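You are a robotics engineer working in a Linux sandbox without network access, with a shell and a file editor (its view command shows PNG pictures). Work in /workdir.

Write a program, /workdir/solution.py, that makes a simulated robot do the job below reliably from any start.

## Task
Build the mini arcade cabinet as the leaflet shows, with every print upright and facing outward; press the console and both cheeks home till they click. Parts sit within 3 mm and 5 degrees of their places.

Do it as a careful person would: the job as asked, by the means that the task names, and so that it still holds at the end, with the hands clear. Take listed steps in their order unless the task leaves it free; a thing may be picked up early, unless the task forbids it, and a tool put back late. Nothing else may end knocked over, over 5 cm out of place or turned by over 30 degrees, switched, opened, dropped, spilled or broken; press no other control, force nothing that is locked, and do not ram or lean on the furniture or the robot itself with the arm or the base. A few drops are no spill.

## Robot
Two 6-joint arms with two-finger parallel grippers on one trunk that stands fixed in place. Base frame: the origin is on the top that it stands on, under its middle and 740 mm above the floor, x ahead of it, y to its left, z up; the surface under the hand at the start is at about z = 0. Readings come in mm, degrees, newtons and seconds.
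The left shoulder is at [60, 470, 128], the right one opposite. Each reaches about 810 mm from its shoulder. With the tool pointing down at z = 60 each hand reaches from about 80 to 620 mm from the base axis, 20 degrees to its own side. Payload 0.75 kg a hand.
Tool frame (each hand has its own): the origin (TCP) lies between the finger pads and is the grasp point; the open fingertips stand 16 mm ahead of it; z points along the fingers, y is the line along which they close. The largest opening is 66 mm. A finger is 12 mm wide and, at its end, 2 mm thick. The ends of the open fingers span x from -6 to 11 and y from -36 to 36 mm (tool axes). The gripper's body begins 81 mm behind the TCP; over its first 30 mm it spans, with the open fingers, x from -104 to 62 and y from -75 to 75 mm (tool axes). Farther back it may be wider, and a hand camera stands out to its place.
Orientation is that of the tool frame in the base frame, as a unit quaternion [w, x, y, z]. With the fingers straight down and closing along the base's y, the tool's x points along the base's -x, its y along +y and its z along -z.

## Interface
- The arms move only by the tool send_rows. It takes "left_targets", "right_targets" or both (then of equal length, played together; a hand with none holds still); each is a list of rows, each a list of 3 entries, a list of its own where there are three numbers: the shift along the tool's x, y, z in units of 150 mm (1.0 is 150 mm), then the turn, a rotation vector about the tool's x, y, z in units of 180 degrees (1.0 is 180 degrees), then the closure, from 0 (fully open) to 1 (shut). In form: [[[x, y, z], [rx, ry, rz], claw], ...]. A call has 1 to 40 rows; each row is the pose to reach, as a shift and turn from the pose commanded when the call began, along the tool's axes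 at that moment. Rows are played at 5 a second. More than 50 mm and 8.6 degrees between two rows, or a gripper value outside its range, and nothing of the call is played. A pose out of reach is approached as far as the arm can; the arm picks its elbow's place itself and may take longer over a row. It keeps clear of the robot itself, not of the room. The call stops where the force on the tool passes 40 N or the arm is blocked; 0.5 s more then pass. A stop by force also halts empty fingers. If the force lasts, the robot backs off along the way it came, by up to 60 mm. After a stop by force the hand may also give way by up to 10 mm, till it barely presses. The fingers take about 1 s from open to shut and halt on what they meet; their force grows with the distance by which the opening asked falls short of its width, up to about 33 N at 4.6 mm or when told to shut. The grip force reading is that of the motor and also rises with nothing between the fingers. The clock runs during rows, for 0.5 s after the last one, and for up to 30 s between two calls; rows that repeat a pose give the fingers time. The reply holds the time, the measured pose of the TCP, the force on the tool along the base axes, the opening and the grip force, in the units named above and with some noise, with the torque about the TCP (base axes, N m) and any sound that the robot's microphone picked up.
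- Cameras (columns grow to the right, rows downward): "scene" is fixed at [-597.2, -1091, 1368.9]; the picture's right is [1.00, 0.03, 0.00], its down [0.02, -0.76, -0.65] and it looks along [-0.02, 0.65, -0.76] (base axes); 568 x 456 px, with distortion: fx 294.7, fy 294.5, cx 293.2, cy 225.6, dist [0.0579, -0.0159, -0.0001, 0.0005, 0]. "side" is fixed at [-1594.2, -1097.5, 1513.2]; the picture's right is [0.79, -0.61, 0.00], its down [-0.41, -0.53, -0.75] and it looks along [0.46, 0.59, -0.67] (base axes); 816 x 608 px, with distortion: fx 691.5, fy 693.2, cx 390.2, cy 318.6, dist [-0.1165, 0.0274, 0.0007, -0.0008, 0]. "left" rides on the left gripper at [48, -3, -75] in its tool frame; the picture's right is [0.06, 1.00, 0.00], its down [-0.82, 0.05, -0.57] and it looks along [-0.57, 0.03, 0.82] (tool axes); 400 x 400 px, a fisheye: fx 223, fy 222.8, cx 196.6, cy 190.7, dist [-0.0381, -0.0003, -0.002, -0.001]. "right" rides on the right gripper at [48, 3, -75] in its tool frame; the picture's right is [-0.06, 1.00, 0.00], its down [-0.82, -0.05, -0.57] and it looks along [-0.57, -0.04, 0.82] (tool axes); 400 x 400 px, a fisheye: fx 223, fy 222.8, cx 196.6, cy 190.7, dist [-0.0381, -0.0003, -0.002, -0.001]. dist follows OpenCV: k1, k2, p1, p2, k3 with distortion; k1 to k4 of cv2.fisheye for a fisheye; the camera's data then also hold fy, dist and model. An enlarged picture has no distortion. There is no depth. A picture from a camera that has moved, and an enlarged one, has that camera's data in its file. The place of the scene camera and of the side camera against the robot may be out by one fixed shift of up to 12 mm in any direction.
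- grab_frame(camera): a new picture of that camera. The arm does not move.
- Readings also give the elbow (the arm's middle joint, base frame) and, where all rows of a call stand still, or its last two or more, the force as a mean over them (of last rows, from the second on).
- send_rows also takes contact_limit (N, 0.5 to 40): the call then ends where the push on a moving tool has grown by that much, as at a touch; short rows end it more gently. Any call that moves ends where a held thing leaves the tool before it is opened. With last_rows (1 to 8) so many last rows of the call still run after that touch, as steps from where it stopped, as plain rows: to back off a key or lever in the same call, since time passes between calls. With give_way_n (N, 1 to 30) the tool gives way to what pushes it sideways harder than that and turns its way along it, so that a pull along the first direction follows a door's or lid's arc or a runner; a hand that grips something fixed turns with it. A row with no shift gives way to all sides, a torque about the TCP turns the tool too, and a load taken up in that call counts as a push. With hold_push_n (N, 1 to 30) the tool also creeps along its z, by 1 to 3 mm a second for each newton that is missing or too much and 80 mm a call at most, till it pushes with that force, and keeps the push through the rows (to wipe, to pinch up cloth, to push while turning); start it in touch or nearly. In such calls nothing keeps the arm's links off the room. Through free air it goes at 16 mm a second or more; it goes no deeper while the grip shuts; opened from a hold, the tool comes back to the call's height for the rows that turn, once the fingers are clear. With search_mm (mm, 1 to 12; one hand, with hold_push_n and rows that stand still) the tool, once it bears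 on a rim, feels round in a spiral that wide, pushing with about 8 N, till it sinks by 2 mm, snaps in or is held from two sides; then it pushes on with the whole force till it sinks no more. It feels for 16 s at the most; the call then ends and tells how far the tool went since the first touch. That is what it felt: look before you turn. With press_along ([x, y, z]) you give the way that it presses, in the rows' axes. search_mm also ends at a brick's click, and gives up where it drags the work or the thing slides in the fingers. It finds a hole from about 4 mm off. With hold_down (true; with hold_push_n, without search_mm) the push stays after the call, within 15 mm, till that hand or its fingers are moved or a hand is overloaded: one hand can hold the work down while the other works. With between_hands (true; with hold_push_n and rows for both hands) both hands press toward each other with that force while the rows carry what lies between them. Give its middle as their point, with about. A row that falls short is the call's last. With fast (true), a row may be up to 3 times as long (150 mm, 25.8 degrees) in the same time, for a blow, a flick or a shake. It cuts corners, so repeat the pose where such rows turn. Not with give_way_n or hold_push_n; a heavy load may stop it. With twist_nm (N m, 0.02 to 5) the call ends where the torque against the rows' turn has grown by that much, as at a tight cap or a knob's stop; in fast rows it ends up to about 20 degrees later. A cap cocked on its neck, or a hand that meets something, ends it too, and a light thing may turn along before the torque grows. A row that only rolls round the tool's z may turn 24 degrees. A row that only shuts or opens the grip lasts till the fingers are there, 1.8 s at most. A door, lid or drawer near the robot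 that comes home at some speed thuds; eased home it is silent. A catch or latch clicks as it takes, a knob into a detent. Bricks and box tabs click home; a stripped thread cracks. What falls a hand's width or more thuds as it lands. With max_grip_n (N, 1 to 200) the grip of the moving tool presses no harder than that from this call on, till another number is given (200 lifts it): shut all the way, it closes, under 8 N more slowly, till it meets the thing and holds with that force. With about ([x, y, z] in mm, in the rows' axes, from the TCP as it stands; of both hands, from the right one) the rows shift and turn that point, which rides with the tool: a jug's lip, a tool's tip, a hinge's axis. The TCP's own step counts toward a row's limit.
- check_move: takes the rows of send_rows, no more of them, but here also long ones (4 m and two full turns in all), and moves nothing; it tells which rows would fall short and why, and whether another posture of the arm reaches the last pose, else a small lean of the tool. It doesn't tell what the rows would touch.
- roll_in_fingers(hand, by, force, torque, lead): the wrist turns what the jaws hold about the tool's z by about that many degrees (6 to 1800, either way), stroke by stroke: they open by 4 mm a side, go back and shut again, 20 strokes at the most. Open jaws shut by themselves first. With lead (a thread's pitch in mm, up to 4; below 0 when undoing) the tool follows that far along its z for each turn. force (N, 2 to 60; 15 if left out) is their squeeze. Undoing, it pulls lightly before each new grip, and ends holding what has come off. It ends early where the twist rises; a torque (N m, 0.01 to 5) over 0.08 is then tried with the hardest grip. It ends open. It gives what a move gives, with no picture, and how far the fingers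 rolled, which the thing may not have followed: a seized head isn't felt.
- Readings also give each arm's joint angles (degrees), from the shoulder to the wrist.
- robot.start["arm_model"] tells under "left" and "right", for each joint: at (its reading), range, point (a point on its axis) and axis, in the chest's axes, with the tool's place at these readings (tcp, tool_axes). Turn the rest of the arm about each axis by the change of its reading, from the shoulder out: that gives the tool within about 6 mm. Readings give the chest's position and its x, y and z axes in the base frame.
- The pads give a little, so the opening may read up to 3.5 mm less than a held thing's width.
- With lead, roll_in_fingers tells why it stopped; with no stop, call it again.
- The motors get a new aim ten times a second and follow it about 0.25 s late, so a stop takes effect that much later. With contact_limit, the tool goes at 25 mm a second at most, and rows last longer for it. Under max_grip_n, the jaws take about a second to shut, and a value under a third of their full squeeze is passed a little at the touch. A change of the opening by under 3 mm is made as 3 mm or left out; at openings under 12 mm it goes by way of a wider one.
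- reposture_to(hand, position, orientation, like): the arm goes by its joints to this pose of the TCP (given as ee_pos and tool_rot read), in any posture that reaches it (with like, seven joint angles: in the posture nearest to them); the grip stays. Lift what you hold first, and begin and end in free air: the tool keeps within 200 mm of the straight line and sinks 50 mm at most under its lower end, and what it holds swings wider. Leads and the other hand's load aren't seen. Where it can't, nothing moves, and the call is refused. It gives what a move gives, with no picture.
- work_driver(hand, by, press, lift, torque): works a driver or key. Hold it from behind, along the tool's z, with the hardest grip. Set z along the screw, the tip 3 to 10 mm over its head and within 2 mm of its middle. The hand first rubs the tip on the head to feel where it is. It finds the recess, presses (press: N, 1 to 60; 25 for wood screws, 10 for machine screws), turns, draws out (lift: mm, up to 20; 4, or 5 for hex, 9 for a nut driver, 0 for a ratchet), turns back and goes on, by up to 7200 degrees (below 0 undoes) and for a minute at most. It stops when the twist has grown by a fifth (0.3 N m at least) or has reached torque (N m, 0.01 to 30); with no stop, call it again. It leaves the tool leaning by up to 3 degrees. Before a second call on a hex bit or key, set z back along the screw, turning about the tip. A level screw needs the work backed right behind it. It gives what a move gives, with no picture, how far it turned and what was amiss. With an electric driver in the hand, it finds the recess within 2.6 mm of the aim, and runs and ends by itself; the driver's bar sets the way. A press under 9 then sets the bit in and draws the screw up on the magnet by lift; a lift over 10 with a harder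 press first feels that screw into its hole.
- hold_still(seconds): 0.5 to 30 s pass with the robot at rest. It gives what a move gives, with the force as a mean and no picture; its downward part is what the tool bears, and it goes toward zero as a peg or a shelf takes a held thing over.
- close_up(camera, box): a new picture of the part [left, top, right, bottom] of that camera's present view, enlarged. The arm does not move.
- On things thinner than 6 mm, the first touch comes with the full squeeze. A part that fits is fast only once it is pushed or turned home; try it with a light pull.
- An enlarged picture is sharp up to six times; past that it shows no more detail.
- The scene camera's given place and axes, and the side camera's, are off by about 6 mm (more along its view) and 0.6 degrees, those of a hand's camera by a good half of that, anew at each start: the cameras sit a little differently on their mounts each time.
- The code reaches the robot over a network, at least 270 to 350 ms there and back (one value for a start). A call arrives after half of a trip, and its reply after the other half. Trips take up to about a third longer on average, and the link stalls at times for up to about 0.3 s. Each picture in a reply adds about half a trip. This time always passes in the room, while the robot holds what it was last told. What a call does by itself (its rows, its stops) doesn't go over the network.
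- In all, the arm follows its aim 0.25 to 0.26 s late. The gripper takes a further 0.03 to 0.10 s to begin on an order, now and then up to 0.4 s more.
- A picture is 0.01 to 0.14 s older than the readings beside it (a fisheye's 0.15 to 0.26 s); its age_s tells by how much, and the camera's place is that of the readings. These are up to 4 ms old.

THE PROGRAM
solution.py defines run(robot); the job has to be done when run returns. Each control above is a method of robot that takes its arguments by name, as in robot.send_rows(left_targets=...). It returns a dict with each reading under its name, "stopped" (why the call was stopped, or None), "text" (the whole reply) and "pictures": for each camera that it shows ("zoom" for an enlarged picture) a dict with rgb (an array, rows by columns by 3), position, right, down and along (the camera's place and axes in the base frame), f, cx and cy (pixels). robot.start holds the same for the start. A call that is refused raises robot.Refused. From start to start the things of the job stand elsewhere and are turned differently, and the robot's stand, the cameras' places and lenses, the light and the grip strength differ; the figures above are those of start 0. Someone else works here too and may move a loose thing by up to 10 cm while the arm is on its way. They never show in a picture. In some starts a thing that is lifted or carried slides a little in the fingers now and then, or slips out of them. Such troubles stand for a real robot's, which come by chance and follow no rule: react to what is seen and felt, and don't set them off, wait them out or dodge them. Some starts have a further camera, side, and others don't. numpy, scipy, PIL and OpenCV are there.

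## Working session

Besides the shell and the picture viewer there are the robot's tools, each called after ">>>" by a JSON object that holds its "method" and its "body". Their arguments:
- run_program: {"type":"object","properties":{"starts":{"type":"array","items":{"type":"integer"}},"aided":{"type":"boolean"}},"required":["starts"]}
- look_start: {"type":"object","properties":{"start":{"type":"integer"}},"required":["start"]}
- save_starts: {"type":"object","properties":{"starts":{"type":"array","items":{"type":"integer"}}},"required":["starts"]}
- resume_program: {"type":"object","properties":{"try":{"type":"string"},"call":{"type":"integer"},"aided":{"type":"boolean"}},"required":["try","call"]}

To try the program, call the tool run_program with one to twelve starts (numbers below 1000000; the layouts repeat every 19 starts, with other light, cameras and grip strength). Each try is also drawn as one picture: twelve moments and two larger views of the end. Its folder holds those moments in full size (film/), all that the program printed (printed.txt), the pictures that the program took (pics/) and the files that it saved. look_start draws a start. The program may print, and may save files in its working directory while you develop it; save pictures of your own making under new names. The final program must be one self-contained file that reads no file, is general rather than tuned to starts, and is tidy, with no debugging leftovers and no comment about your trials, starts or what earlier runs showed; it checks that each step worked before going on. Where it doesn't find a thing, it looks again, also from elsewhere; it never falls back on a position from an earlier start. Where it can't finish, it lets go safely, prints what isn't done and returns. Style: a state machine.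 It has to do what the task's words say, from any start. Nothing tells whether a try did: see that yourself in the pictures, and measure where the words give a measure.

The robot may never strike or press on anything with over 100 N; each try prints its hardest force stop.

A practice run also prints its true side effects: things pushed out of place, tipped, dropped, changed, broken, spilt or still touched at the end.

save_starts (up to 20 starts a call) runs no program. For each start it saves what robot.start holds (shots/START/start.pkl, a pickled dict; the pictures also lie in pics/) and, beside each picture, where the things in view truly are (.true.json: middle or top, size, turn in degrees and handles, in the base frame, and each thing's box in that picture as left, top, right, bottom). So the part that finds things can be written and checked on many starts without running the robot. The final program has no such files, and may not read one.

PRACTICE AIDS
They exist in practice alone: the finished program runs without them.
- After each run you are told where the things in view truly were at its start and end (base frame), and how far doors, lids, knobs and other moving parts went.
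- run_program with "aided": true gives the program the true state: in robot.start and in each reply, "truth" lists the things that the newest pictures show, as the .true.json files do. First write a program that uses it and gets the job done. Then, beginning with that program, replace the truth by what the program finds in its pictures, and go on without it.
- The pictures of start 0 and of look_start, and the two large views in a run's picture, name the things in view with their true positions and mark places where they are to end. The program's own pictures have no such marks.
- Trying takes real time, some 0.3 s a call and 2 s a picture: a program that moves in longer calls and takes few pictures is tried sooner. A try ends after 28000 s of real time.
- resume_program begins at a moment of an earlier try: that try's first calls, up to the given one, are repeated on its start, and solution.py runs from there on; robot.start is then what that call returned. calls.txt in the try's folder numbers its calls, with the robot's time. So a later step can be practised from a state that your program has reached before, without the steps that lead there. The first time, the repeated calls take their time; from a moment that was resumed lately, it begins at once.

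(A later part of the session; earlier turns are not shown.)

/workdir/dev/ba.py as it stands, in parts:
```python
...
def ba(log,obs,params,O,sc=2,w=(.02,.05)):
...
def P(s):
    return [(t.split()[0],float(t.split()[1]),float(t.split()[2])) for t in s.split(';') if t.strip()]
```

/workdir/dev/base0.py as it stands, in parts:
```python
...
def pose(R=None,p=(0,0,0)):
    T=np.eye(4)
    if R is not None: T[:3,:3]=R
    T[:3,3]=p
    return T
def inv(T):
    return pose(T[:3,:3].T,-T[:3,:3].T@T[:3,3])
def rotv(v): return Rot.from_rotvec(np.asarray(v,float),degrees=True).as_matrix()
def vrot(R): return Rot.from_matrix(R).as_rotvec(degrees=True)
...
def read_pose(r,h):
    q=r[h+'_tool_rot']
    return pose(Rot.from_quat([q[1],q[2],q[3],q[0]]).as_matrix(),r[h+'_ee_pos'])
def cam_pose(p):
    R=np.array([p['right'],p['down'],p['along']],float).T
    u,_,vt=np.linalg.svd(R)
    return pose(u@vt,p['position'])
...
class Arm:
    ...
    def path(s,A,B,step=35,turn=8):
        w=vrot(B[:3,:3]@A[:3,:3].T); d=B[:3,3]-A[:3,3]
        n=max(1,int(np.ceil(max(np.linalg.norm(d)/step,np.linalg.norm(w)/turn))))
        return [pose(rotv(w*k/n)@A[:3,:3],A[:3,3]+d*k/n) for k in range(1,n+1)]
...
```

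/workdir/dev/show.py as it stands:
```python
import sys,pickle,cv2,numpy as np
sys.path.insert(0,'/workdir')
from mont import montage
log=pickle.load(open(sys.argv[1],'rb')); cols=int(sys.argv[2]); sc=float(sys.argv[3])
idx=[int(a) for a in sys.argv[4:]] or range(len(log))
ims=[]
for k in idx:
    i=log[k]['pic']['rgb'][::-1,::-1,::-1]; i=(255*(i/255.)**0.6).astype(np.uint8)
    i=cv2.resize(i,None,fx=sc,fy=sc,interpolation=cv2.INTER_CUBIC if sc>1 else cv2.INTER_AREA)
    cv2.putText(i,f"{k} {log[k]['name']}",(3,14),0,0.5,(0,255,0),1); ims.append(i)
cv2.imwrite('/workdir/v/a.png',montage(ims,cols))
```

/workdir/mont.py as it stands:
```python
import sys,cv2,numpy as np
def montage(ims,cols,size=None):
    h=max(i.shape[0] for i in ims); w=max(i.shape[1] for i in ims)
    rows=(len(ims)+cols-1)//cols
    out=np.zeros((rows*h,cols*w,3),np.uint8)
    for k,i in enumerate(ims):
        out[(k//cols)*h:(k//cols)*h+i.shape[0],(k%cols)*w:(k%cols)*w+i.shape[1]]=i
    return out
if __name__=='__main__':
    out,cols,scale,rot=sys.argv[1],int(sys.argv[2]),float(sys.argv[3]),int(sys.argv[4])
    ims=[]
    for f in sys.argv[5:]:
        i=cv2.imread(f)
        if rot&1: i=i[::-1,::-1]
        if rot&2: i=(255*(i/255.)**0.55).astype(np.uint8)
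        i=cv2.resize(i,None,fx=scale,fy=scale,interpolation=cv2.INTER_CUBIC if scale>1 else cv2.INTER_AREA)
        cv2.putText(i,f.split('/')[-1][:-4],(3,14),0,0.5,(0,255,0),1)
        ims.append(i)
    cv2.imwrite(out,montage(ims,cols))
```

View /workdir/v/a.png

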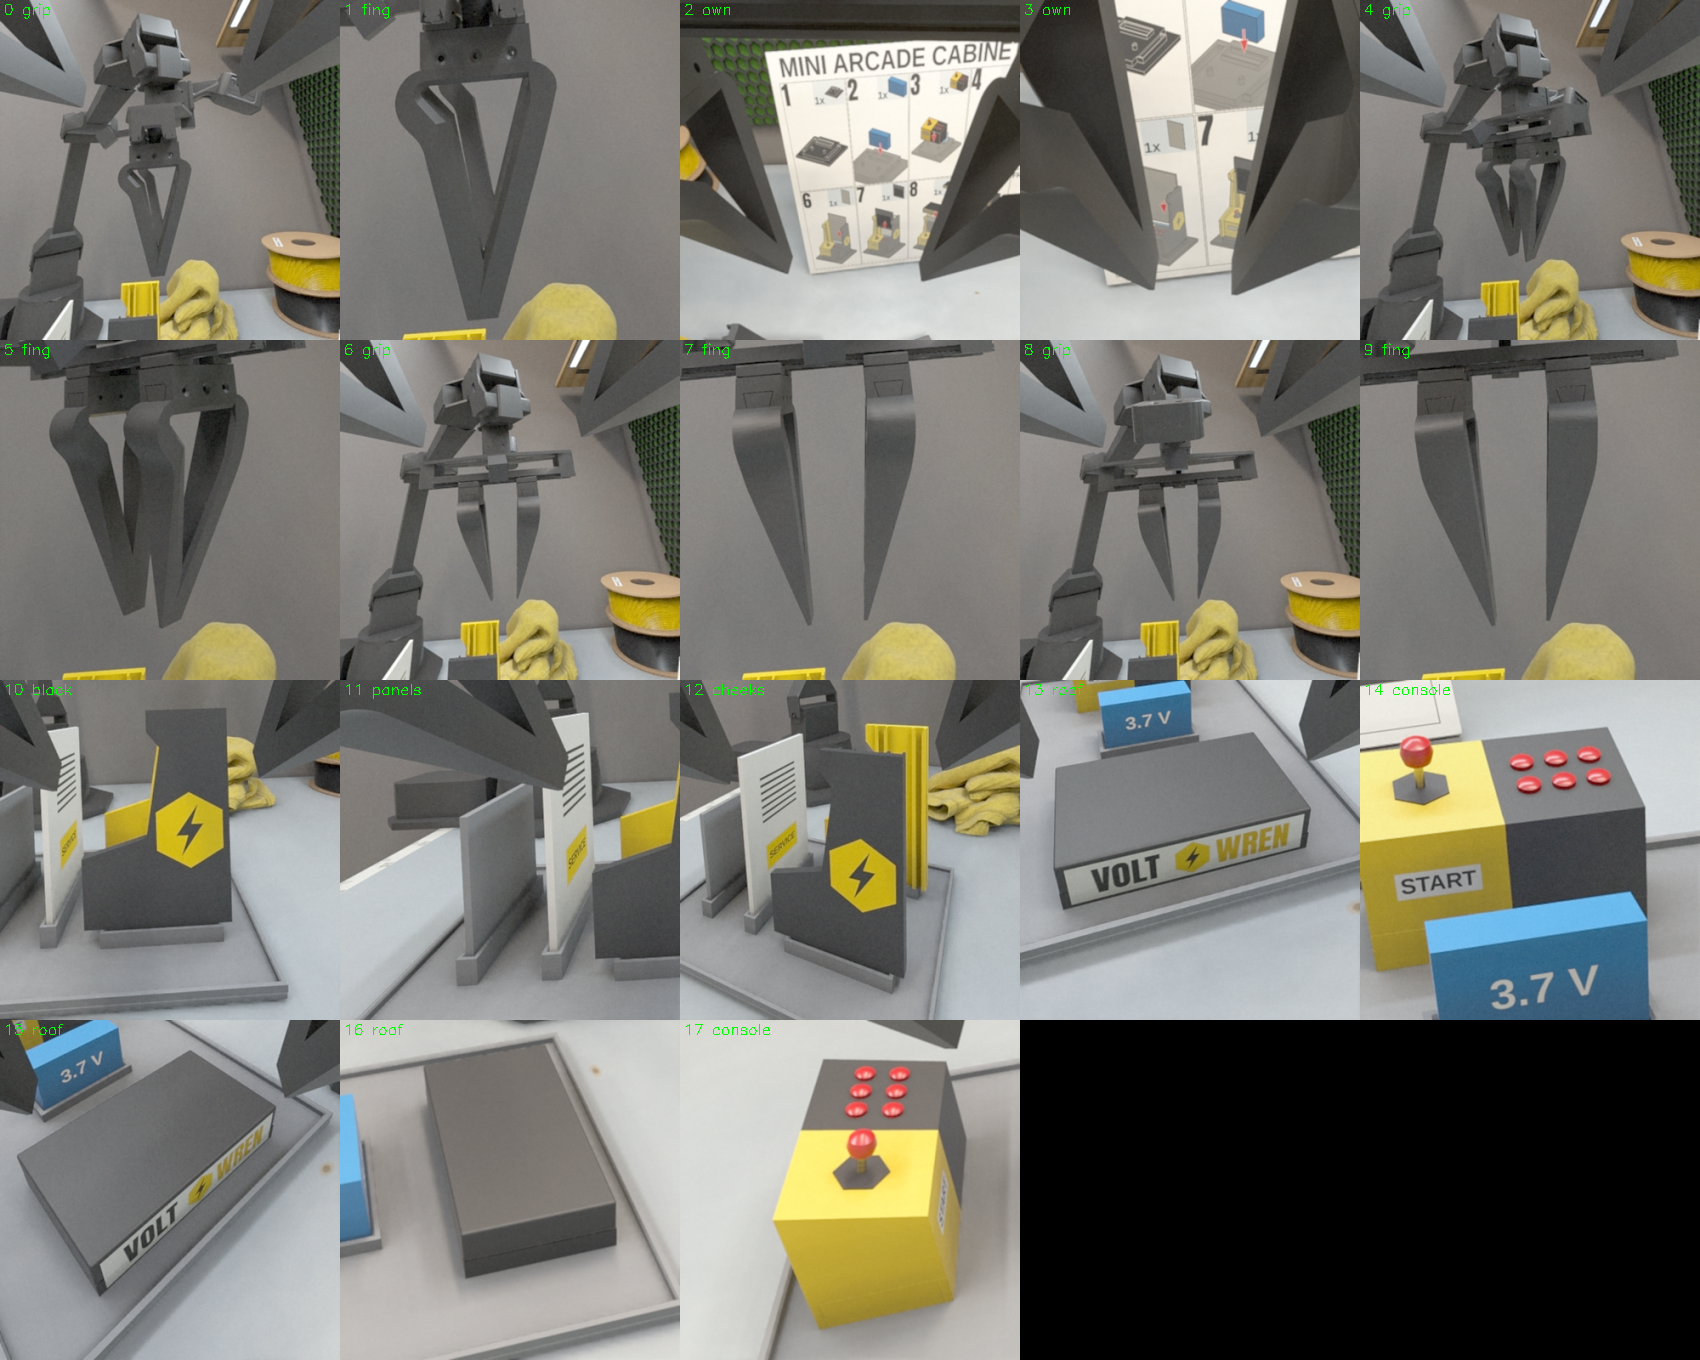

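```bash
cd /workdir; python3 dev/show.py runs/004_start5/survey2.pkl 2 2 1 7 2 3; cp v/a.png v/b.png; python3 dev/show.py runs/004_start5/survey2.pkl 2 2 10 11 13 16
```

```text
(no output)
```

View /workdir/v/b.png

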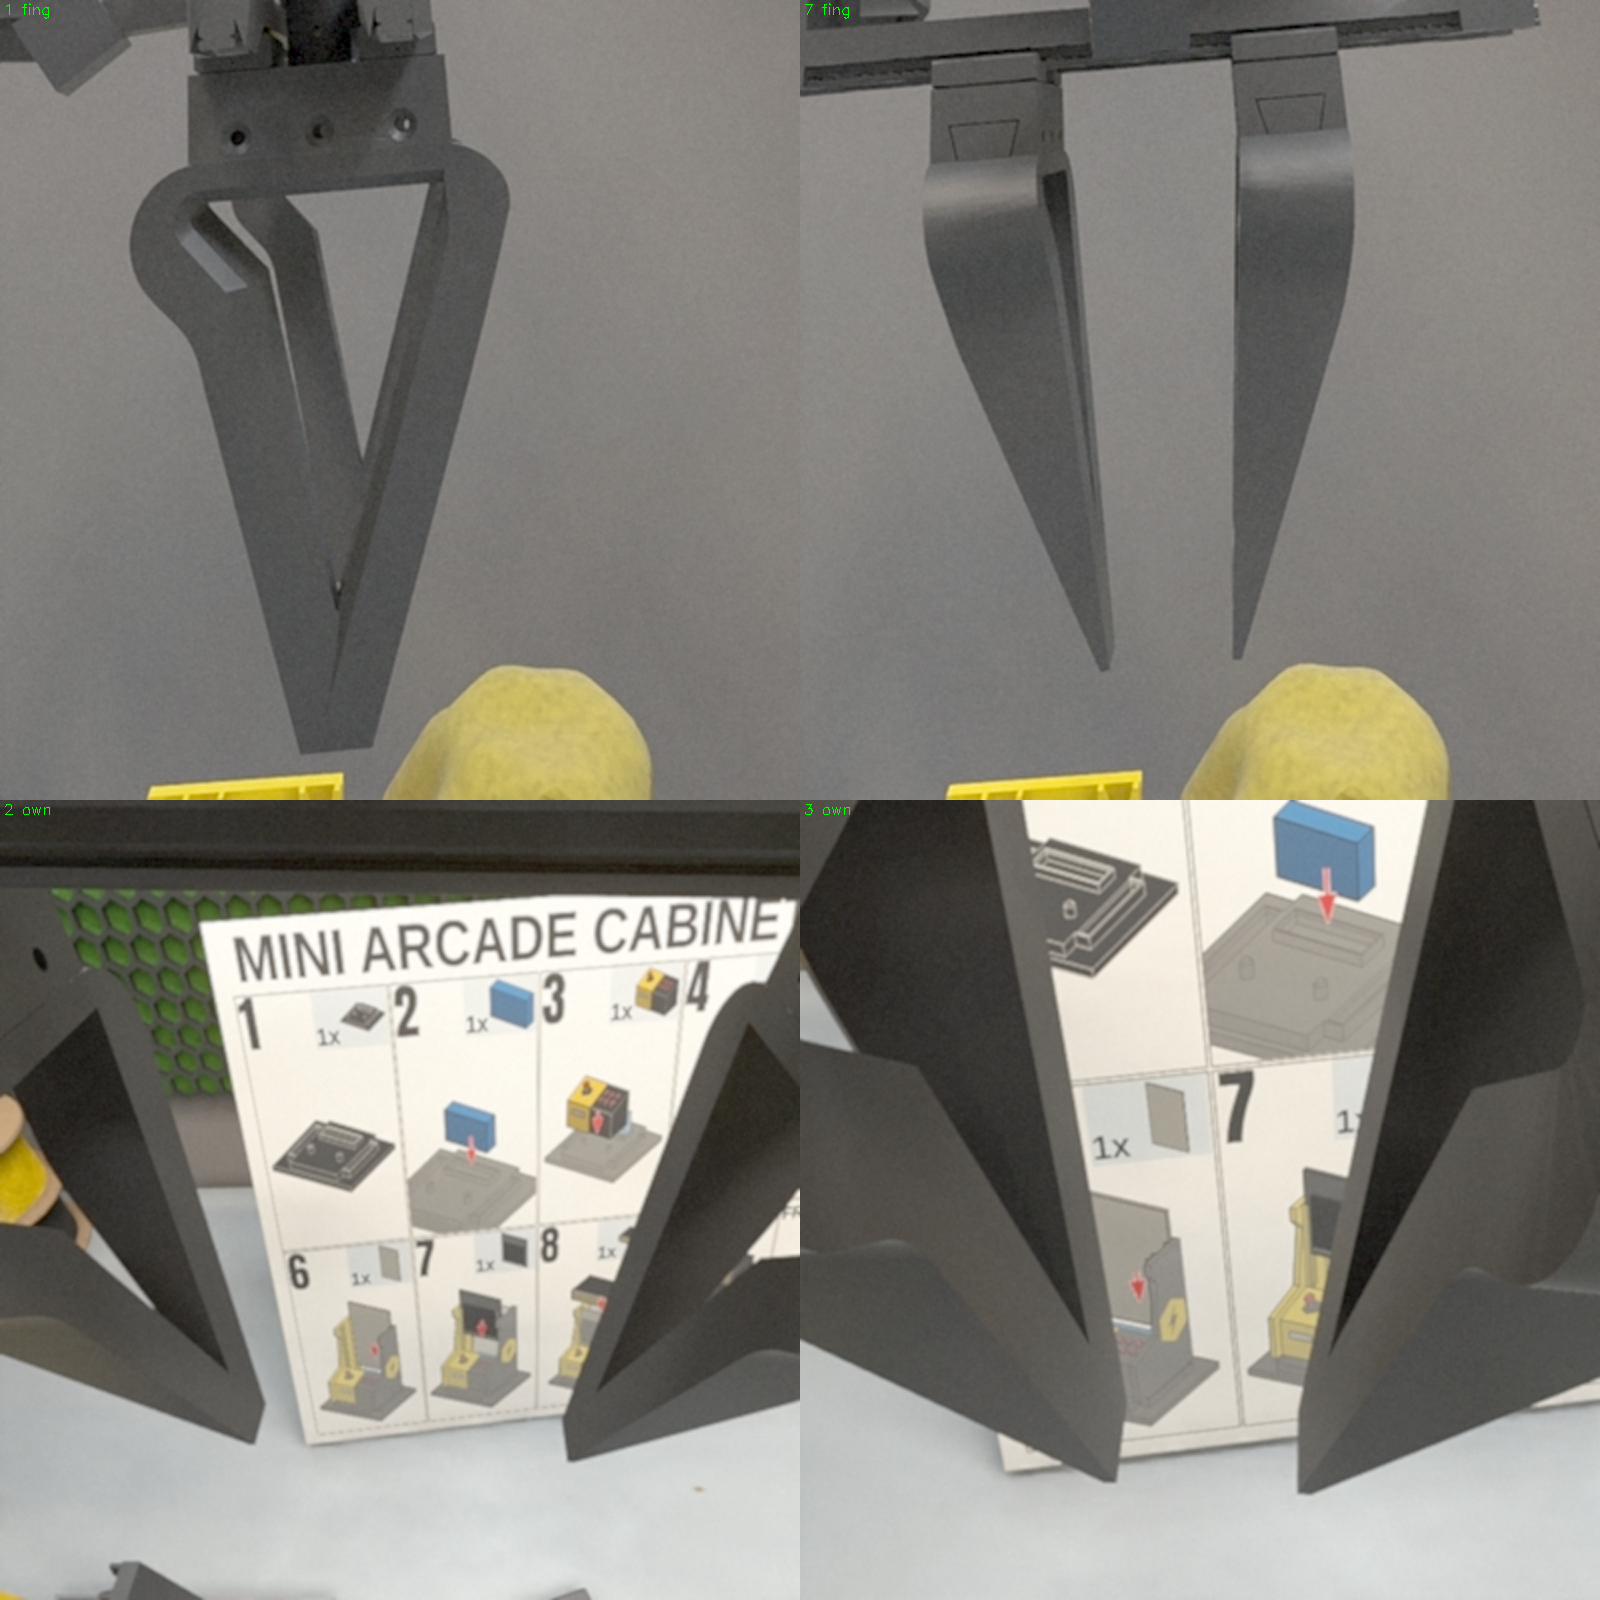

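View /workdir/v/a.png

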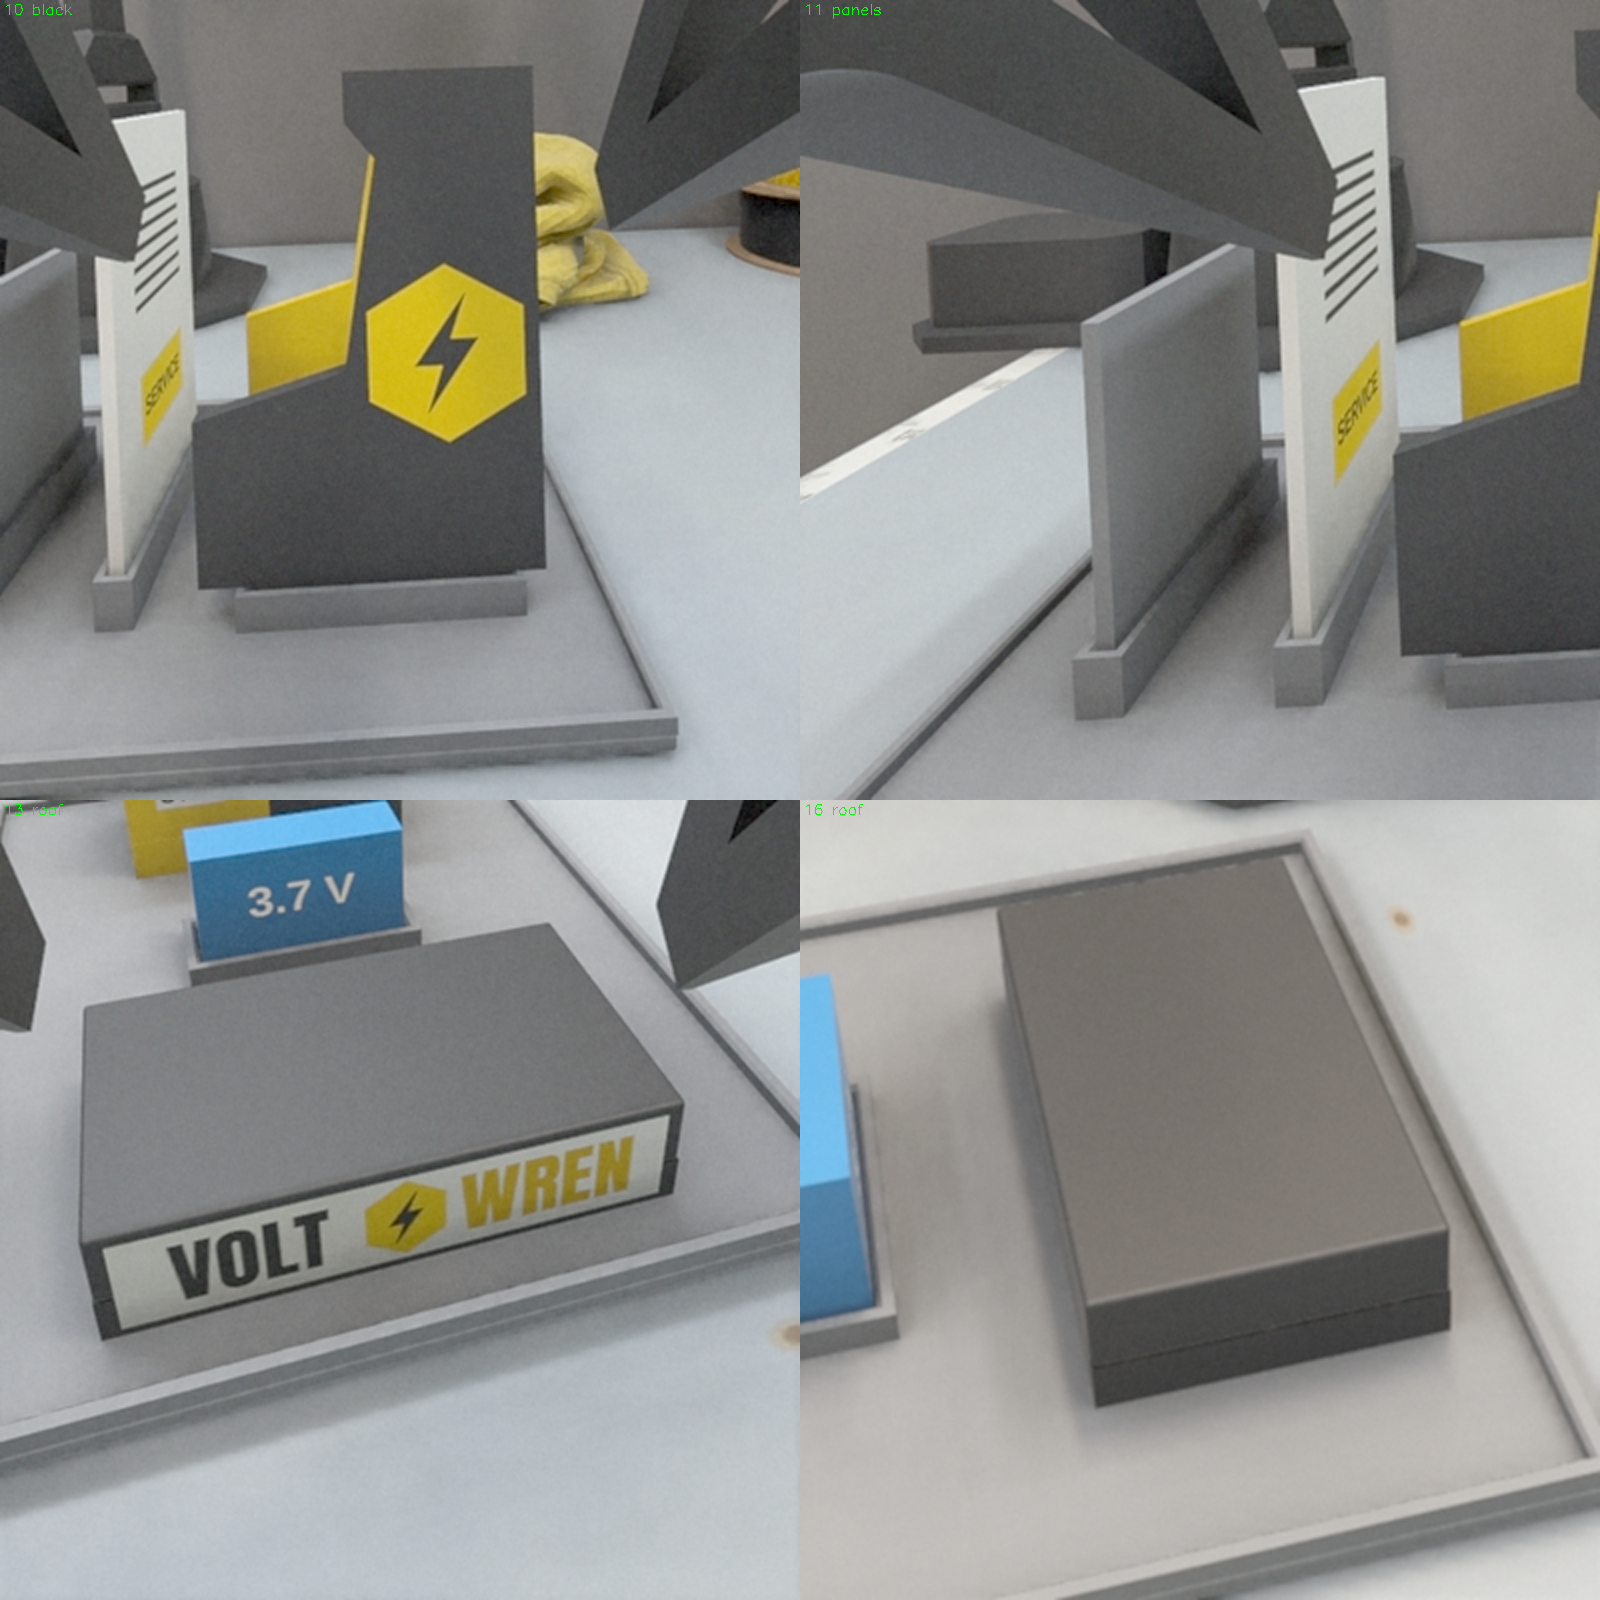

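```bash
cd /workdir; cat > /tmp/a.py <<'E'
import sys; sys.path.insert(0,'/workdir/dev')
from ba import *
log=pickle.load(open('runs/003_start5/survey1.pkl','rb'))
log2=pickle.load(open('runs/004_start5/survey2.pkl','rb'))
log=dict(enumerate(log)); log.update({100+k:v for k,v in enumerate(log2)})
Z=rotv([0,0,-90])
print('console')
obs={8:((0,0),P("-41,-22,zf 189 126;-41,-22,0 141 192;0,-22,zf 249 386;0,-22,0 192 418;41,-22,zf 319 679;41,-22,0 248 669;41,22,zb 658 633;0,22,zb 564 332;b0,r0,bz0 380 433;b1,r0,bz0 400 509;b2,r0,bz0 421 587;b0,r1,bz1 467 419;b1,r1,bz1 489 495;b2,r1,bz1 512 574;l0,-22,lz1 187 199;l1,-22,lz1 219 342;l1,-22,lz0 205 351")),
11:((800,0),P("-41,22,zb 840 221;0,22,zb 1115 126;41,22,zb 1363 40;41,-22,zf 1496 265;0,-22,zf 1230 373;-41,-22,zf 934 492;-41,-22,0 996 674;0,-22,0 1263 556;41,-22,0 1505 450;b0,r0,bz0 1251 249;b1,r0,bz0 1318 223;b2,r0,bz0 1385 198;b0,r1,bz1 1218 183;b1,r1,bz1 1284 159;b2,r1,bz1 1349 135;l0,-22,lz1 1018 516;l1,-22,lz1 1188 448;l1,-22,lz0 1196 485;l0,-22,lz0 1029 555;jx,jy,jz 1017 248;hx-hw,hy-hr/2,hz-hr*.12 984 344;hx,hy-hr,hz-hr*.24 1049 349;hx+hw,hy-hr/2,hz-hr*.12 1092 300;hx+hw,hy+hr/2,hz+hr*.12 1069 250;hx-hw,hy+hr/2,hz+hr*.12 963 290")),
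13:((0,800),P("41,22,zb 276 955;41,-22,zf 461 855;0,-22,zf 545 977;0,22,zb 352 1118;-41,22,zb 454 1335;-41,-22,zf 649 1131;-41,22,0 473 1365;jx,jy,jz 520 1098;b0,r0,bz0 463 984;b2,r0,bz0 420 914;b0,r1,bz1 411 1019;b2,r1,bz1 369 944"))}
ba(log,obs,dict(zf=40,zb=50,b0=10,b1=20,b2=30,r0=-5,r1=5,bz0=44,bz1=47,l0=-32,l1=-8,lz0=20,lz1=30,jx=-22,jy=0,jz=58,hx=-22,hy=0,hz=45,hr=9,hw=8),pose(Z,(272,-260,5)))
print('roof')
obs={14:((800,800),P("51,-29,zt 1030 858;51,29,zt 826 996;-51,29,zt 1244 1418;-51,-29,zt 1431 1194;-sx,sy,0 1213 1484;sx,sy,0 813 1066;sx,sy,zs 817 1040;tx,ty0,6 958 800;-tx,ty0,6 1590 1332;-ti,tyi,6 1569 1332;ti,tyi,6 958 811")),
113:((0,800),P("-51,29,zt 83 1007;51,29,zt 549 923;51,-29,zt 684 1102;-51,-29,zt 79 1243;-sx,-sy,0 102 1340;sx,-sy,0 673 1191;-sx,-sy,zs 94 1304;sx,-sy,zs 679 1160;-lx,-sy,l1 102 1250;lx,-sy,l1 671 1114;lx,-sy,l0 659 1190;-lx,-sy,l0 120 1329;-26,78,34 183 829;26,78,34 390 801;26,62,34 402 828;-26,62,34 188 862;-hx,hy,hz 188 970;hx,hy,hz 422 929;-hx,hy,0 191 987")),
116:((800,800),P("51,29,zt 997 910;51,-29,zt 1282 858;-51,-29,zt 1449 1226;-51,29,zt 1085 1305;-sx,sy,0 1096 1407;-sx,-sy,0 1451 1328;-sx,sy,zs 1091 1367;-sx,-sy,zs 1452 1289;tx,ty0,6 1309 831;ti,tyi,6 1303 841;-ti,tyi,6 1594 1457"))}
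ba(log,obs,dict(zt=23,sx=51.5,sy=29.5,zs=9,lx=48,l0=2,l1=21,tx=85,ty0=-44,ti=82,tyi=-41,hx=29,hy=59,hz=6),pose(Z,(134,-260,5)))
print('rack')
obs={110:((0,0),P("xo,91,155 532 66;xo,43+yt,155 342 72;xo,43+yt,5+z1 344 121;xo,43+y2,5+z2 375 156;xo,43+y3,5+z3 344 371;xo,-5,5+z4 192 421;xo,-5,5+z0 199 589;xo,91,5+z0 546 568;xo,43+hy,5+hz+hr 443 262;xo,43+hy,5+hz-hr 450 442;xo,43+hy+hw,5+hz+hr/2 524 305;xo,43+hy+hw,5+hz-hr/2 527 395;xo,43+hy-hw,5+hz+hr/2 366 312;xo,43+hy-hw,5+hz-hr/2 369 402;h1,g0,gz 236 596;h1,g1,gz 528 580;h1,g0,5 238 632;h1,g1,5 528 613;85,110,11 678 717;85,110,0 677 748;xo,43+tab,5+z0 246 586;-41.5,-26,143 185 110;-41.5,-30,143 176 110;px,p0,19 93 583;px,p1,19 133 581;px,p0,5 95 631;px,p1,5 134 629;lx,-26,l1 141 376;-lx,-26,l1 181 327;-lx,-26,l0 183 390;lx,-26,l0 144 448;vx,-26,v0 137 310;-vx,-26,v0 179 271;-vx,-26,v1 175 172")),
111:((800,0),P("41.5,-74,93 1082 324;41.5,-70,93 1099 324;px,q0,19 1072 657;px,q1,19 1122 655;px,q0,5 1076 719;px,q1,5 1125 717;px,p0,19 1275 646;px,p1,19 1323 644;px,p0,5 1277 707;px,p1,5 1324 704;-41.5,-26,143 1385 76;xo,-5,5+z4 1394 455;xo,-5,5+z0 1401 656;h1,g0,gz 1445 664;h1,g0,5 1447 708;lx,-26,l1 1333 399;-lx,-26,l1 1379 339;-lx,-26,l0 1381 418;lx,-26,l0 1336 486")),
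28:((0,800),P("-xo,91,155 151 837;-xo,43+yt,155 381 825;-xo,43+yt,5+z1 382 886;-xo,43+y2,5+z2 352 922;-xo,43+y3,5+z3 402 1113;-xo,-5,5+z4 553 1137;-xo,-5,5+z0 546 1256;-xo,91,5+z0 229 1281;-h1,g0,gz 515 1268;-h1,g1,gz 249 1288;-h1,g0,5 513 1292;-h1,g1,5 254 1312;-85,110,11 136 1443;-85,110,0 144 1459;-px,p1,19 603 1243;-px,p0,19 637 1240;-px,p0,5 633 1272;-px,q1,19 744 1233;-px,q0,19 779 1230;xo-6,-5,5+z4 497 989;xo-6,-5,5+z0 495 1086;-41.5,-26,143 652 855"))}
ba(log,obs,dict(xo=45,yt=-4,z1=136,y2=4,z2=126,y3=-5,z3=67,z4=55,z0=10,hy=22,hz=72,hr=24,hw=21,h1=48,g0=5,g1=85,gz=14,tab=-36,px=44,p0=-33,p1=-23,q0=-77,q1=-67,lx=25,l0=40,l1=60,vx=25,v0=80,v1=120),pose(Z,(200,200,0)))
print('finger')
def bp(k,off,pts,ax,val):
    e=log[k]; p=e['pic']; M=inv(read_pose(e['r'],'left'))@cam_pose(p); out=[]
    for u,v in pts:
        d=M[:3,:3]@[(399.5-(u-off[0])/2-p['cx'])/p['f'],(399.5-(v-off[1])/2-p['cy'])/p['f'],1]
        out.append(M[:3,3]+d*(val-M[ax,3])/d[ax])
    return np.array(out)
a=bp(101,(0,0),[(301,753),(373,747),(509,205),(490,153),(451,139),(442,55),(189,76),(188,166),(145,197),(130,245),(150,298),(185,333),(197,355),(329,705),(447,181),(193,203),(175,228),(225,292),(345,250)],1,-34)
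print(a[:,[0,2]].T)
print(bp(107,(800,0),[(1234,659),(1242,659),(1344,300),(1355,210),(1346,128),(1238,134),(1232,35),(1334,29),(1109,670),(1101,670),(1037,158),(1037,53)],0,10)[:,1:].T)
print(bp(102,(0,800),[(255,1443),(265,1404),(127,1000),(229,1372),(99,1009),(14,1089)],1,33)[:,[0,2]].T)
print(bp(102,(0,800),[(569,1461),(563,1421),(720,1010),(596,1392),(749,1021)],1,-33)[:,[0,2]].T)
print(bp(103,(800,800),[(1116,1481),(1126,1406),(1022,800),(1090,1345),(918,1066),(900,1240)],1,9.9)[:,[0,2]].T)
print(bp(103,(800,800),[(1298,1493),(1299,1415),(1422,800),(1331,1360),(1473,1089),(1470,1268)],1,-9.9)[:,[0,2]].T)
E
python3 /tmp/a.py
```

```text
console
{'zf': 40.63, 'zb': 51.84, 'b0': 9.95, 'b1': 20.49, 'b2': 31.09, 'r0': -6.2, 'r1': 5.86, 'bz0': 45.7, 'bz1': 48.67, 'l0': -31.98, 'l1': -7.93, 'lz0': 21.41, 'lz1': 29.66, 'jx': -21.12, 'jy': -2.96, 'jz': 58.38, 'hx': -20.94, 'hy': 0.7, 'hz': 45.79, 'hr': 9.07, 'hw': 7.78} rms 0.33 max 1.8
[[ 0.34 -0.78 -0.35  1.69  0.74 -2.28]
 [-3.17 -1.64  1.28  1.77  0.9  -2.1 ]
 [-2.95  0.49  2.78  0.87 -0.22 -2.33]]
roof
{'zt': 22.77, 'sx': 51.14, 'sy': 29.06, 'zs': 9.0, 'lx': 48.17, 'l0': 1.77, 'l1': 20.51, 'tx': 84.17, 'ty0': -42.72, 'ti': 81.8, 'tyi': -40.26, 'hx': 29.76, 'hy': 59.63, 'hz': 5.18} rms 0.79 max 5.6
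[[ 0.65  3.06 -0.81  0.3   0.84 -2.19]
 [-3.19 -3.6   0.69  1.73  1.12 -2.16]
 [ 2.66  8.46 -6.65 -0.34 -2.95 -2.39]]
rack
{'xo': 44.62, 'yt': -3.6, 'z1': 135.9, 'y2': 4.36, 'z2': 126.58, 'y3': -5.97, 'z3': 68.14, 'z4': 56.13, 'z0': 9.83, 'hy': 22.19, 'hz': 71.66, 'hr': 24.99, 'hw': 21.79, 'h1': 48.17, 'g0': 5.64, 'g1': 84.88, 'gz': 14.88, 'tab': -35.11, 'px': 45.28, 'p0': -33.04, 'p1': -22.45, 'q0': -77.52, 'q1': -66.63, 'lx': 20.68, 'l0': 41.74, 'l1': 64.52, 'vx': 22.4, 'v0': 85.11, 'v1': 121.14} rms 0.65 max 4.5
[[ 5.1  -2.18  3.23  0.91  2.31 -2.19]
 [ 4.5  -1.85  5.03  0.56  2.18 -2.33]
 [ 2.9   8.9   4.05  2.29 -1.42 -3.35]]
finger
[[ 13.97   4.12 -17.63 -14.9   -8.63  -7.47  34.69  34.    40.61  42.46  38.74  33.    30.98  10.21  -7.82  32.87  35.51  27.13   8.5 ]
 [ 25.51  24.96 -41.03 -48.58 -50.71 -63.52 -60.65 -47.13 -42.7  -35.94 -28.66 -23.94 -21.04  20.47 -44.56 -41.78 -38.26 -29.36 -34.95]]
[[ -4.49  -5.74 -24.49 -27.24 -26.43  -6.75  -5.99 -25.18  15.    16.25  29.66  30.51]
 [ 23.77  23.78 -24.65 -38.47 -51.77 -50.94 -67.89 -68.78  25.    25.   -47.28 -65.04]]
[[  4.92  -4.12 -14.03   1.29  -8.28   7.97]
 [ 19.8   19.51 -51.57  -0.97 -52.77 -52.88]]
[[  1.54  -8.63 -19.4   -2.65 -12.04]
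 [ 27.2   27.98 -50.19   5.47 -51.86]]
[[  9.36   1.24   2.82   9.04  22.33  27.8 ]
 [ 10.99  11.16 -49.56 -12.11 -50.55 -47.8 ]]
[[-10.65 -23.35  -5.98  -2.59  19.4   25.53]
 [ 55.65  55.85 -45.61   6.82 -47.92 -44.83]]
```

```bash
cd /workdir; cat > /tmp/a.py <<'E'
import sys; sys.path.insert(0,'/workdir/dev')
from ba import *
log=pickle.load(open('runs/004_start5/survey2.pkl','rb'))
obs={1:((0,0),33,1,P("xa,-w-1,16 301 753;xb,-w-1,16 373 747;xk,-w-19,zk 509 205;xc,-w-19,zc 442 55;xd,-w-19,zc 189 76;xd,-w-19,ze 188 166;xc,-w-19,ze 451 139;xf,-w-19,zf 130 245;xg,-w-15,zg 197 355;xi,-w-19,zi 447 181;xi,-w-t1,zi 430 184;xj,-w-19,zi 193 203;xj,-w-t1,zi 208 202;xm,-w-19,zm 150 298;xn,-w-19,zn 145 197;xo,-w-19,zo 490 153;xi,w+t1,zi 430 184"[:-21])),
7:((800,0),9.9,2,P("xa,-w-t0,16 1234 659;xa,-w-t0-th,16 1242 659;xa,w+t0,16 1109 670;xa,w+t0+th,16 1101 670;xd,-w-t1,zc 1234 60;xd,-w-t2,zc 1337 53;xd,w+t1,zc 1037 80;xd,w+t2,zc 932 88;xf,-w-t2,zf 1355 205;xf,w+t2,zf 922 230;xf,w+t1,zf 1037 215")),
2:((0,800),33,0,P("xa,w+t0,16 255 1443;xb,w+t0,16 265 1404;xv,w+t0,zv 229 1372;xi,w+t1,zi 99 1009;xa,-w-t0,16 569 1461;xb,-w-t0,16 563 1421;xv,-w-t0,zv 596 1392;xi,-w-t1,zi 749 1021")),
3:((800,800),9.9,0,P("xa,w+t0,16 1116 1481;xb,w+t0,16 1126 1406;xv,w+t0,zv 1090 1345;xa,-w-t0,16 1298 1493;xb,-w-t0,16 1299 1415;xv,-w-t0,zv 1331 1360;xa,w+t0+th,16 1103 1481;xa,-w-t0-th,16 1311 1494;xs,w+t1,zs 918 1066;xs,-w-t1,zs 1473 1089;xf2,w+t1,zf2 900 1240;xf2,-w-t1,zf2 1470 1268"))}
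params=dict(xa=7,xb=-3,xk=-30,zk=-52,xc=-20,zc=-76,xd=22,ze=-62,xf=32,zf=-50,xg=22,zg=-33,xi=-20,zi=-55,xj=22,xm=30,zm=-42,xn=30,zn=-58,xo=-27,zo=-60,t0=0,th=1.5,t1=0,t2=19,xv=2,zv=-5,xs=20,zs=-35,xf2=30,zf2=-42)
names=list(params)
def res(x):
    env=dict(zip(names,x)); out=[]
    for k,(off,w,j,pts) in obs.items():
        p=log[k]['pic']; d=x[len(names)+6*j:][:6]; C=inv(read_pose(log[k]['r'],'left'))@cam_pose(p); C=pose(rotv(d[3:])@C[:3,:3],C[:3,3]+d[:3]); M=inv(C); env['w']=w
        for e,u,v in pts:
            P=M[:3,:3]@np.array(eval(e,{},env),float)+M[:3,3]
            out+=[p['cx']+p['f']*P[0]/P[2]-(399.5-(u-off[0])/2),p['cy']+p['f']*P[1]/P[2]-(399.5-(v-off[1])/2)]
        out+=list(d[:3]*(.1 if j else .3))+list(d[3:]*(.3 if j else 3))
    return np.array(out+list(0.003*(x[:len(names)]-list(params.values()))))
r=least_squares(res,np.r_[list(params.values()),np.zeros(18)],loss='soft_l1')
print({n:round(float(v),2) for n,v in zip(names,r.x)},'rms',np.sqrt(np.mean(r.fun**2)).round(2),'max',abs(r.fun).max().round(1))
print(r.x[len(names):].reshape(-1,6))
for k in (2,3,1,7,10,16): print(log[k]['hand'],(inv(log[k]['T'])@cam_pose(log[k]['pic']))[:3].round(3).tolist())
for s in range(0,8):
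    d=pickle.load(open(f'shots/{s}/start.pkl','rb'))
    print(s,[(np.r_[(M:=inv(read_pose(d,h))@cam_pose(d['pictures'][h]))[:3,3],vrot(M[:3,:3])],d['pictures'][h]['f'],d['pictures'][h]['cx']) for h in('left','right')])
E
python3 /tmp/a.py
```

```text
{'xa': 4.41, 'xb': -5.15, 'xk': -31.38, 'zk': -50.52, 'xc': -23.43, 'zc': -72.59, 'xd': 17.05, 'ze': -60.16, 'xf': 25.8, 'zf': -50.14, 'xg': 16.61, 'zg': -34.68, 'xi': -22.05, 'zi': -54.66, 'xj': 16.05, 'xm': 22.85, 'zm': -42.87, 'xn': 23.66, 'zn': -56.27, 'xo': -31.95, 'zo': -80.15, 't0': -0.01, 'th': 1.29, 't1': 7.29, 't2': 26.35, 'xv': 1.34, 'zv': -6.21, 'xs': 2.3, 'zs': -39.11, 'xf2': 12.19, 'zf2': -34.08} rms 1.25 max 8.0
[[  0.44  -3.11  -6.84  -0.52  -0.06  -0.51]
 [-11.31  -7.66  -6.9   -0.96   4.29   1.07]
 [ -0.32 -13.57 -14.25  -3.84   1.04  -0.66]]
left [[0.062, -0.816, -0.575, 47.606], [0.998, 0.051, 0.035, -2.459], [0.001, -0.576, 0.818, -73.607]]
left [[0.06, -0.817, -0.573, 47.666], [0.998, 0.049, 0.034, -1.965], [0.001, -0.574, 0.819, -73.301]]
right [[-0.06, -0.817, -0.574, 48.015], [0.998, -0.05, -0.032, 3.456], [-0.003, -0.575, 0.818, -74.3]]
right [[-0.061, -0.817, -0.574, 48.486], [0.998, -0.05, -0.035, 4.287], [-0.0, -0.575, 0.818, -74.914]]
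right [[-0.06, -0.816, -0.575, 48.076], [0.998, -0.048, -0.036, 3.752], [0.001, -0.576, 0.818, -74.291]]
left [[0.061, -0.817, -0.573, 47.741], [0.998, 0.049, 0.037, -3.992], [-0.002, -0.575, 0.818, -73.569]]
0 [(array([ 48.18,  -3.79, -74.87, -28.19, -26.39,  83.65]), 223.0, 196.6), (array([ 47.48,   2.19, -74.05, -26.89, -28.5 ,  90.25]), 223.0, 196.6)]
1 [(array([ 48.63,  -3.4 , -74.46, -27.92, -26.47,  83.57]), 223.0, 196.6), (array([ 48.08,   2.34, -74.46, -26.81, -28.57,  90.25]), 223.0, 196.6)]
2 [(array([ 47.5 ,  -2.01, -74.64, -28.1 , -26.44,  83.75]), 223.0, 196.6), (array([ 48.07,   3.69, -74.58, -26.94, -28.53,  90.35]), 223.0, 196.6)]
3 [(array([ 47.13,  -2.53, -74.76, -28.09, -26.3 ,  83.56]), 223.0, 196.6), (array([ 47.97,   3.65, -74.17, -26.84, -28.46,  90.28]), 223.0, 196.6)]
4 [(array([ 47.04,  -3.29, -74.76, -28.02, -26.43,  83.57]), 223.0, 196.6), (array([ 46.97,   3.14, -74.28, -26.8 , -28.55,  90.21]), 223.0, 196.6)]
5 [(array([ 47.57,  -2.2 , -73.25, -28.12, -26.37,  83.56]), 223.0, 196.6), (array([ 48.58,   3.  , -74.35, -26.84, -28.53,  90.2 ]), 223.0, 196.6)]
6 [(array([ 47.09,  -3.25, -74.56, -28.05, -26.34,  83.61]), 223.0, 196.6), (array([ 47.13,   3.14, -74.58, -26.79, -28.43,  90.05]), 223.0, 196.6)]
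7 [(array([ 48.28,  -4.14, -74.76, -28.2 , -26.31,  83.63]), 223.0, 196.6), (array([ 47.88,   1.99, -74.25, -26.95, -28.56,  90.23]), 223.0, 196.6)]
```

```bash
cd /workdir; cat > /tmp/b.py <<'E'
import sys; sys.path.insert(0,'/workdir/dev')
from ba import *
log=pickle.load(open('runs/004_start5/survey2.pkl','rb'))
def ray(k,off,u,v):
    e=log[k]; p=e['pic']; M=inv(read_pose(e['r'],'left'))@cam_pose(p)
    return M[:3,:3]@[(399.5-(u-off[0])/2-p['cx'])/p['f'],(399.5-(v-off[1])/2-p['cy'])/p['f'],1]
for k,off,w,prs in [(2,(0,800),65.9,[((255,1443),(569,1461)),((265,1404),(563,1421)),((229,1372),(596,1392)),((99,1009),(749,1021))]),(3,(800,800),19.8,[((1116,1481),(1298,1493)),((1126,1406),(1299,1415)),((1090,1345),(1331,1360)),((918,1066),(1473,1089)),((900,1240),(1470,1268))])]:
    print(log[k]['pic']['f'],log[k]['pic']['age_s'])
    for a,b in prs:
        A=ray(k,off,*a);B=ray(k,off,*b); A/=np.hypot(A[0],A[2]); B/=np.hypot(B[0],B[2]); s=w/(A[1]-B[1]); print(A*s,B*s,s,A[1]-B[1])
E
python3 /tmp/b.py
```

```text
249.3 0.209
[-44.12  36.65  96.55] [-44.12 -29.25  96.55] 106.15034889532981 0.6208175544008913
[-53.7   36.81  96.67] [-53.56 -29.09  96.75] 110.58640209012187 0.5959141336951637
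[-48.04  36.78  75.34] [-47.92 -29.12  75.41] 89.34897264469963 0.7375574452551843
[-57.41  36.43  21.4 ] [-57.56 -29.47  20.99] 61.270699008269034 1.0755548911088186
487.2 0.224
[-44.47  13.77  97.85] [-44.29  -6.03  97.94] 107.48429958822298 0.1842129508761248
[-53.9   13.78  98.06] [-53.91  -6.02  98.05] 111.89267360524032 0.17695528547163697
[-42.64  13.1   67.55] [-42.45  -6.7   67.67] 79.87835539714996 0.24787691110508842
[-26.44  12.38  23.74] [-26.44  -7.42  23.74] 35.530046857741254 0.5572748068494594
[-20.73  12.38  26.6 ] [-20.7   -7.42  26.62] 33.7242617934327 0.5871144080566875
```

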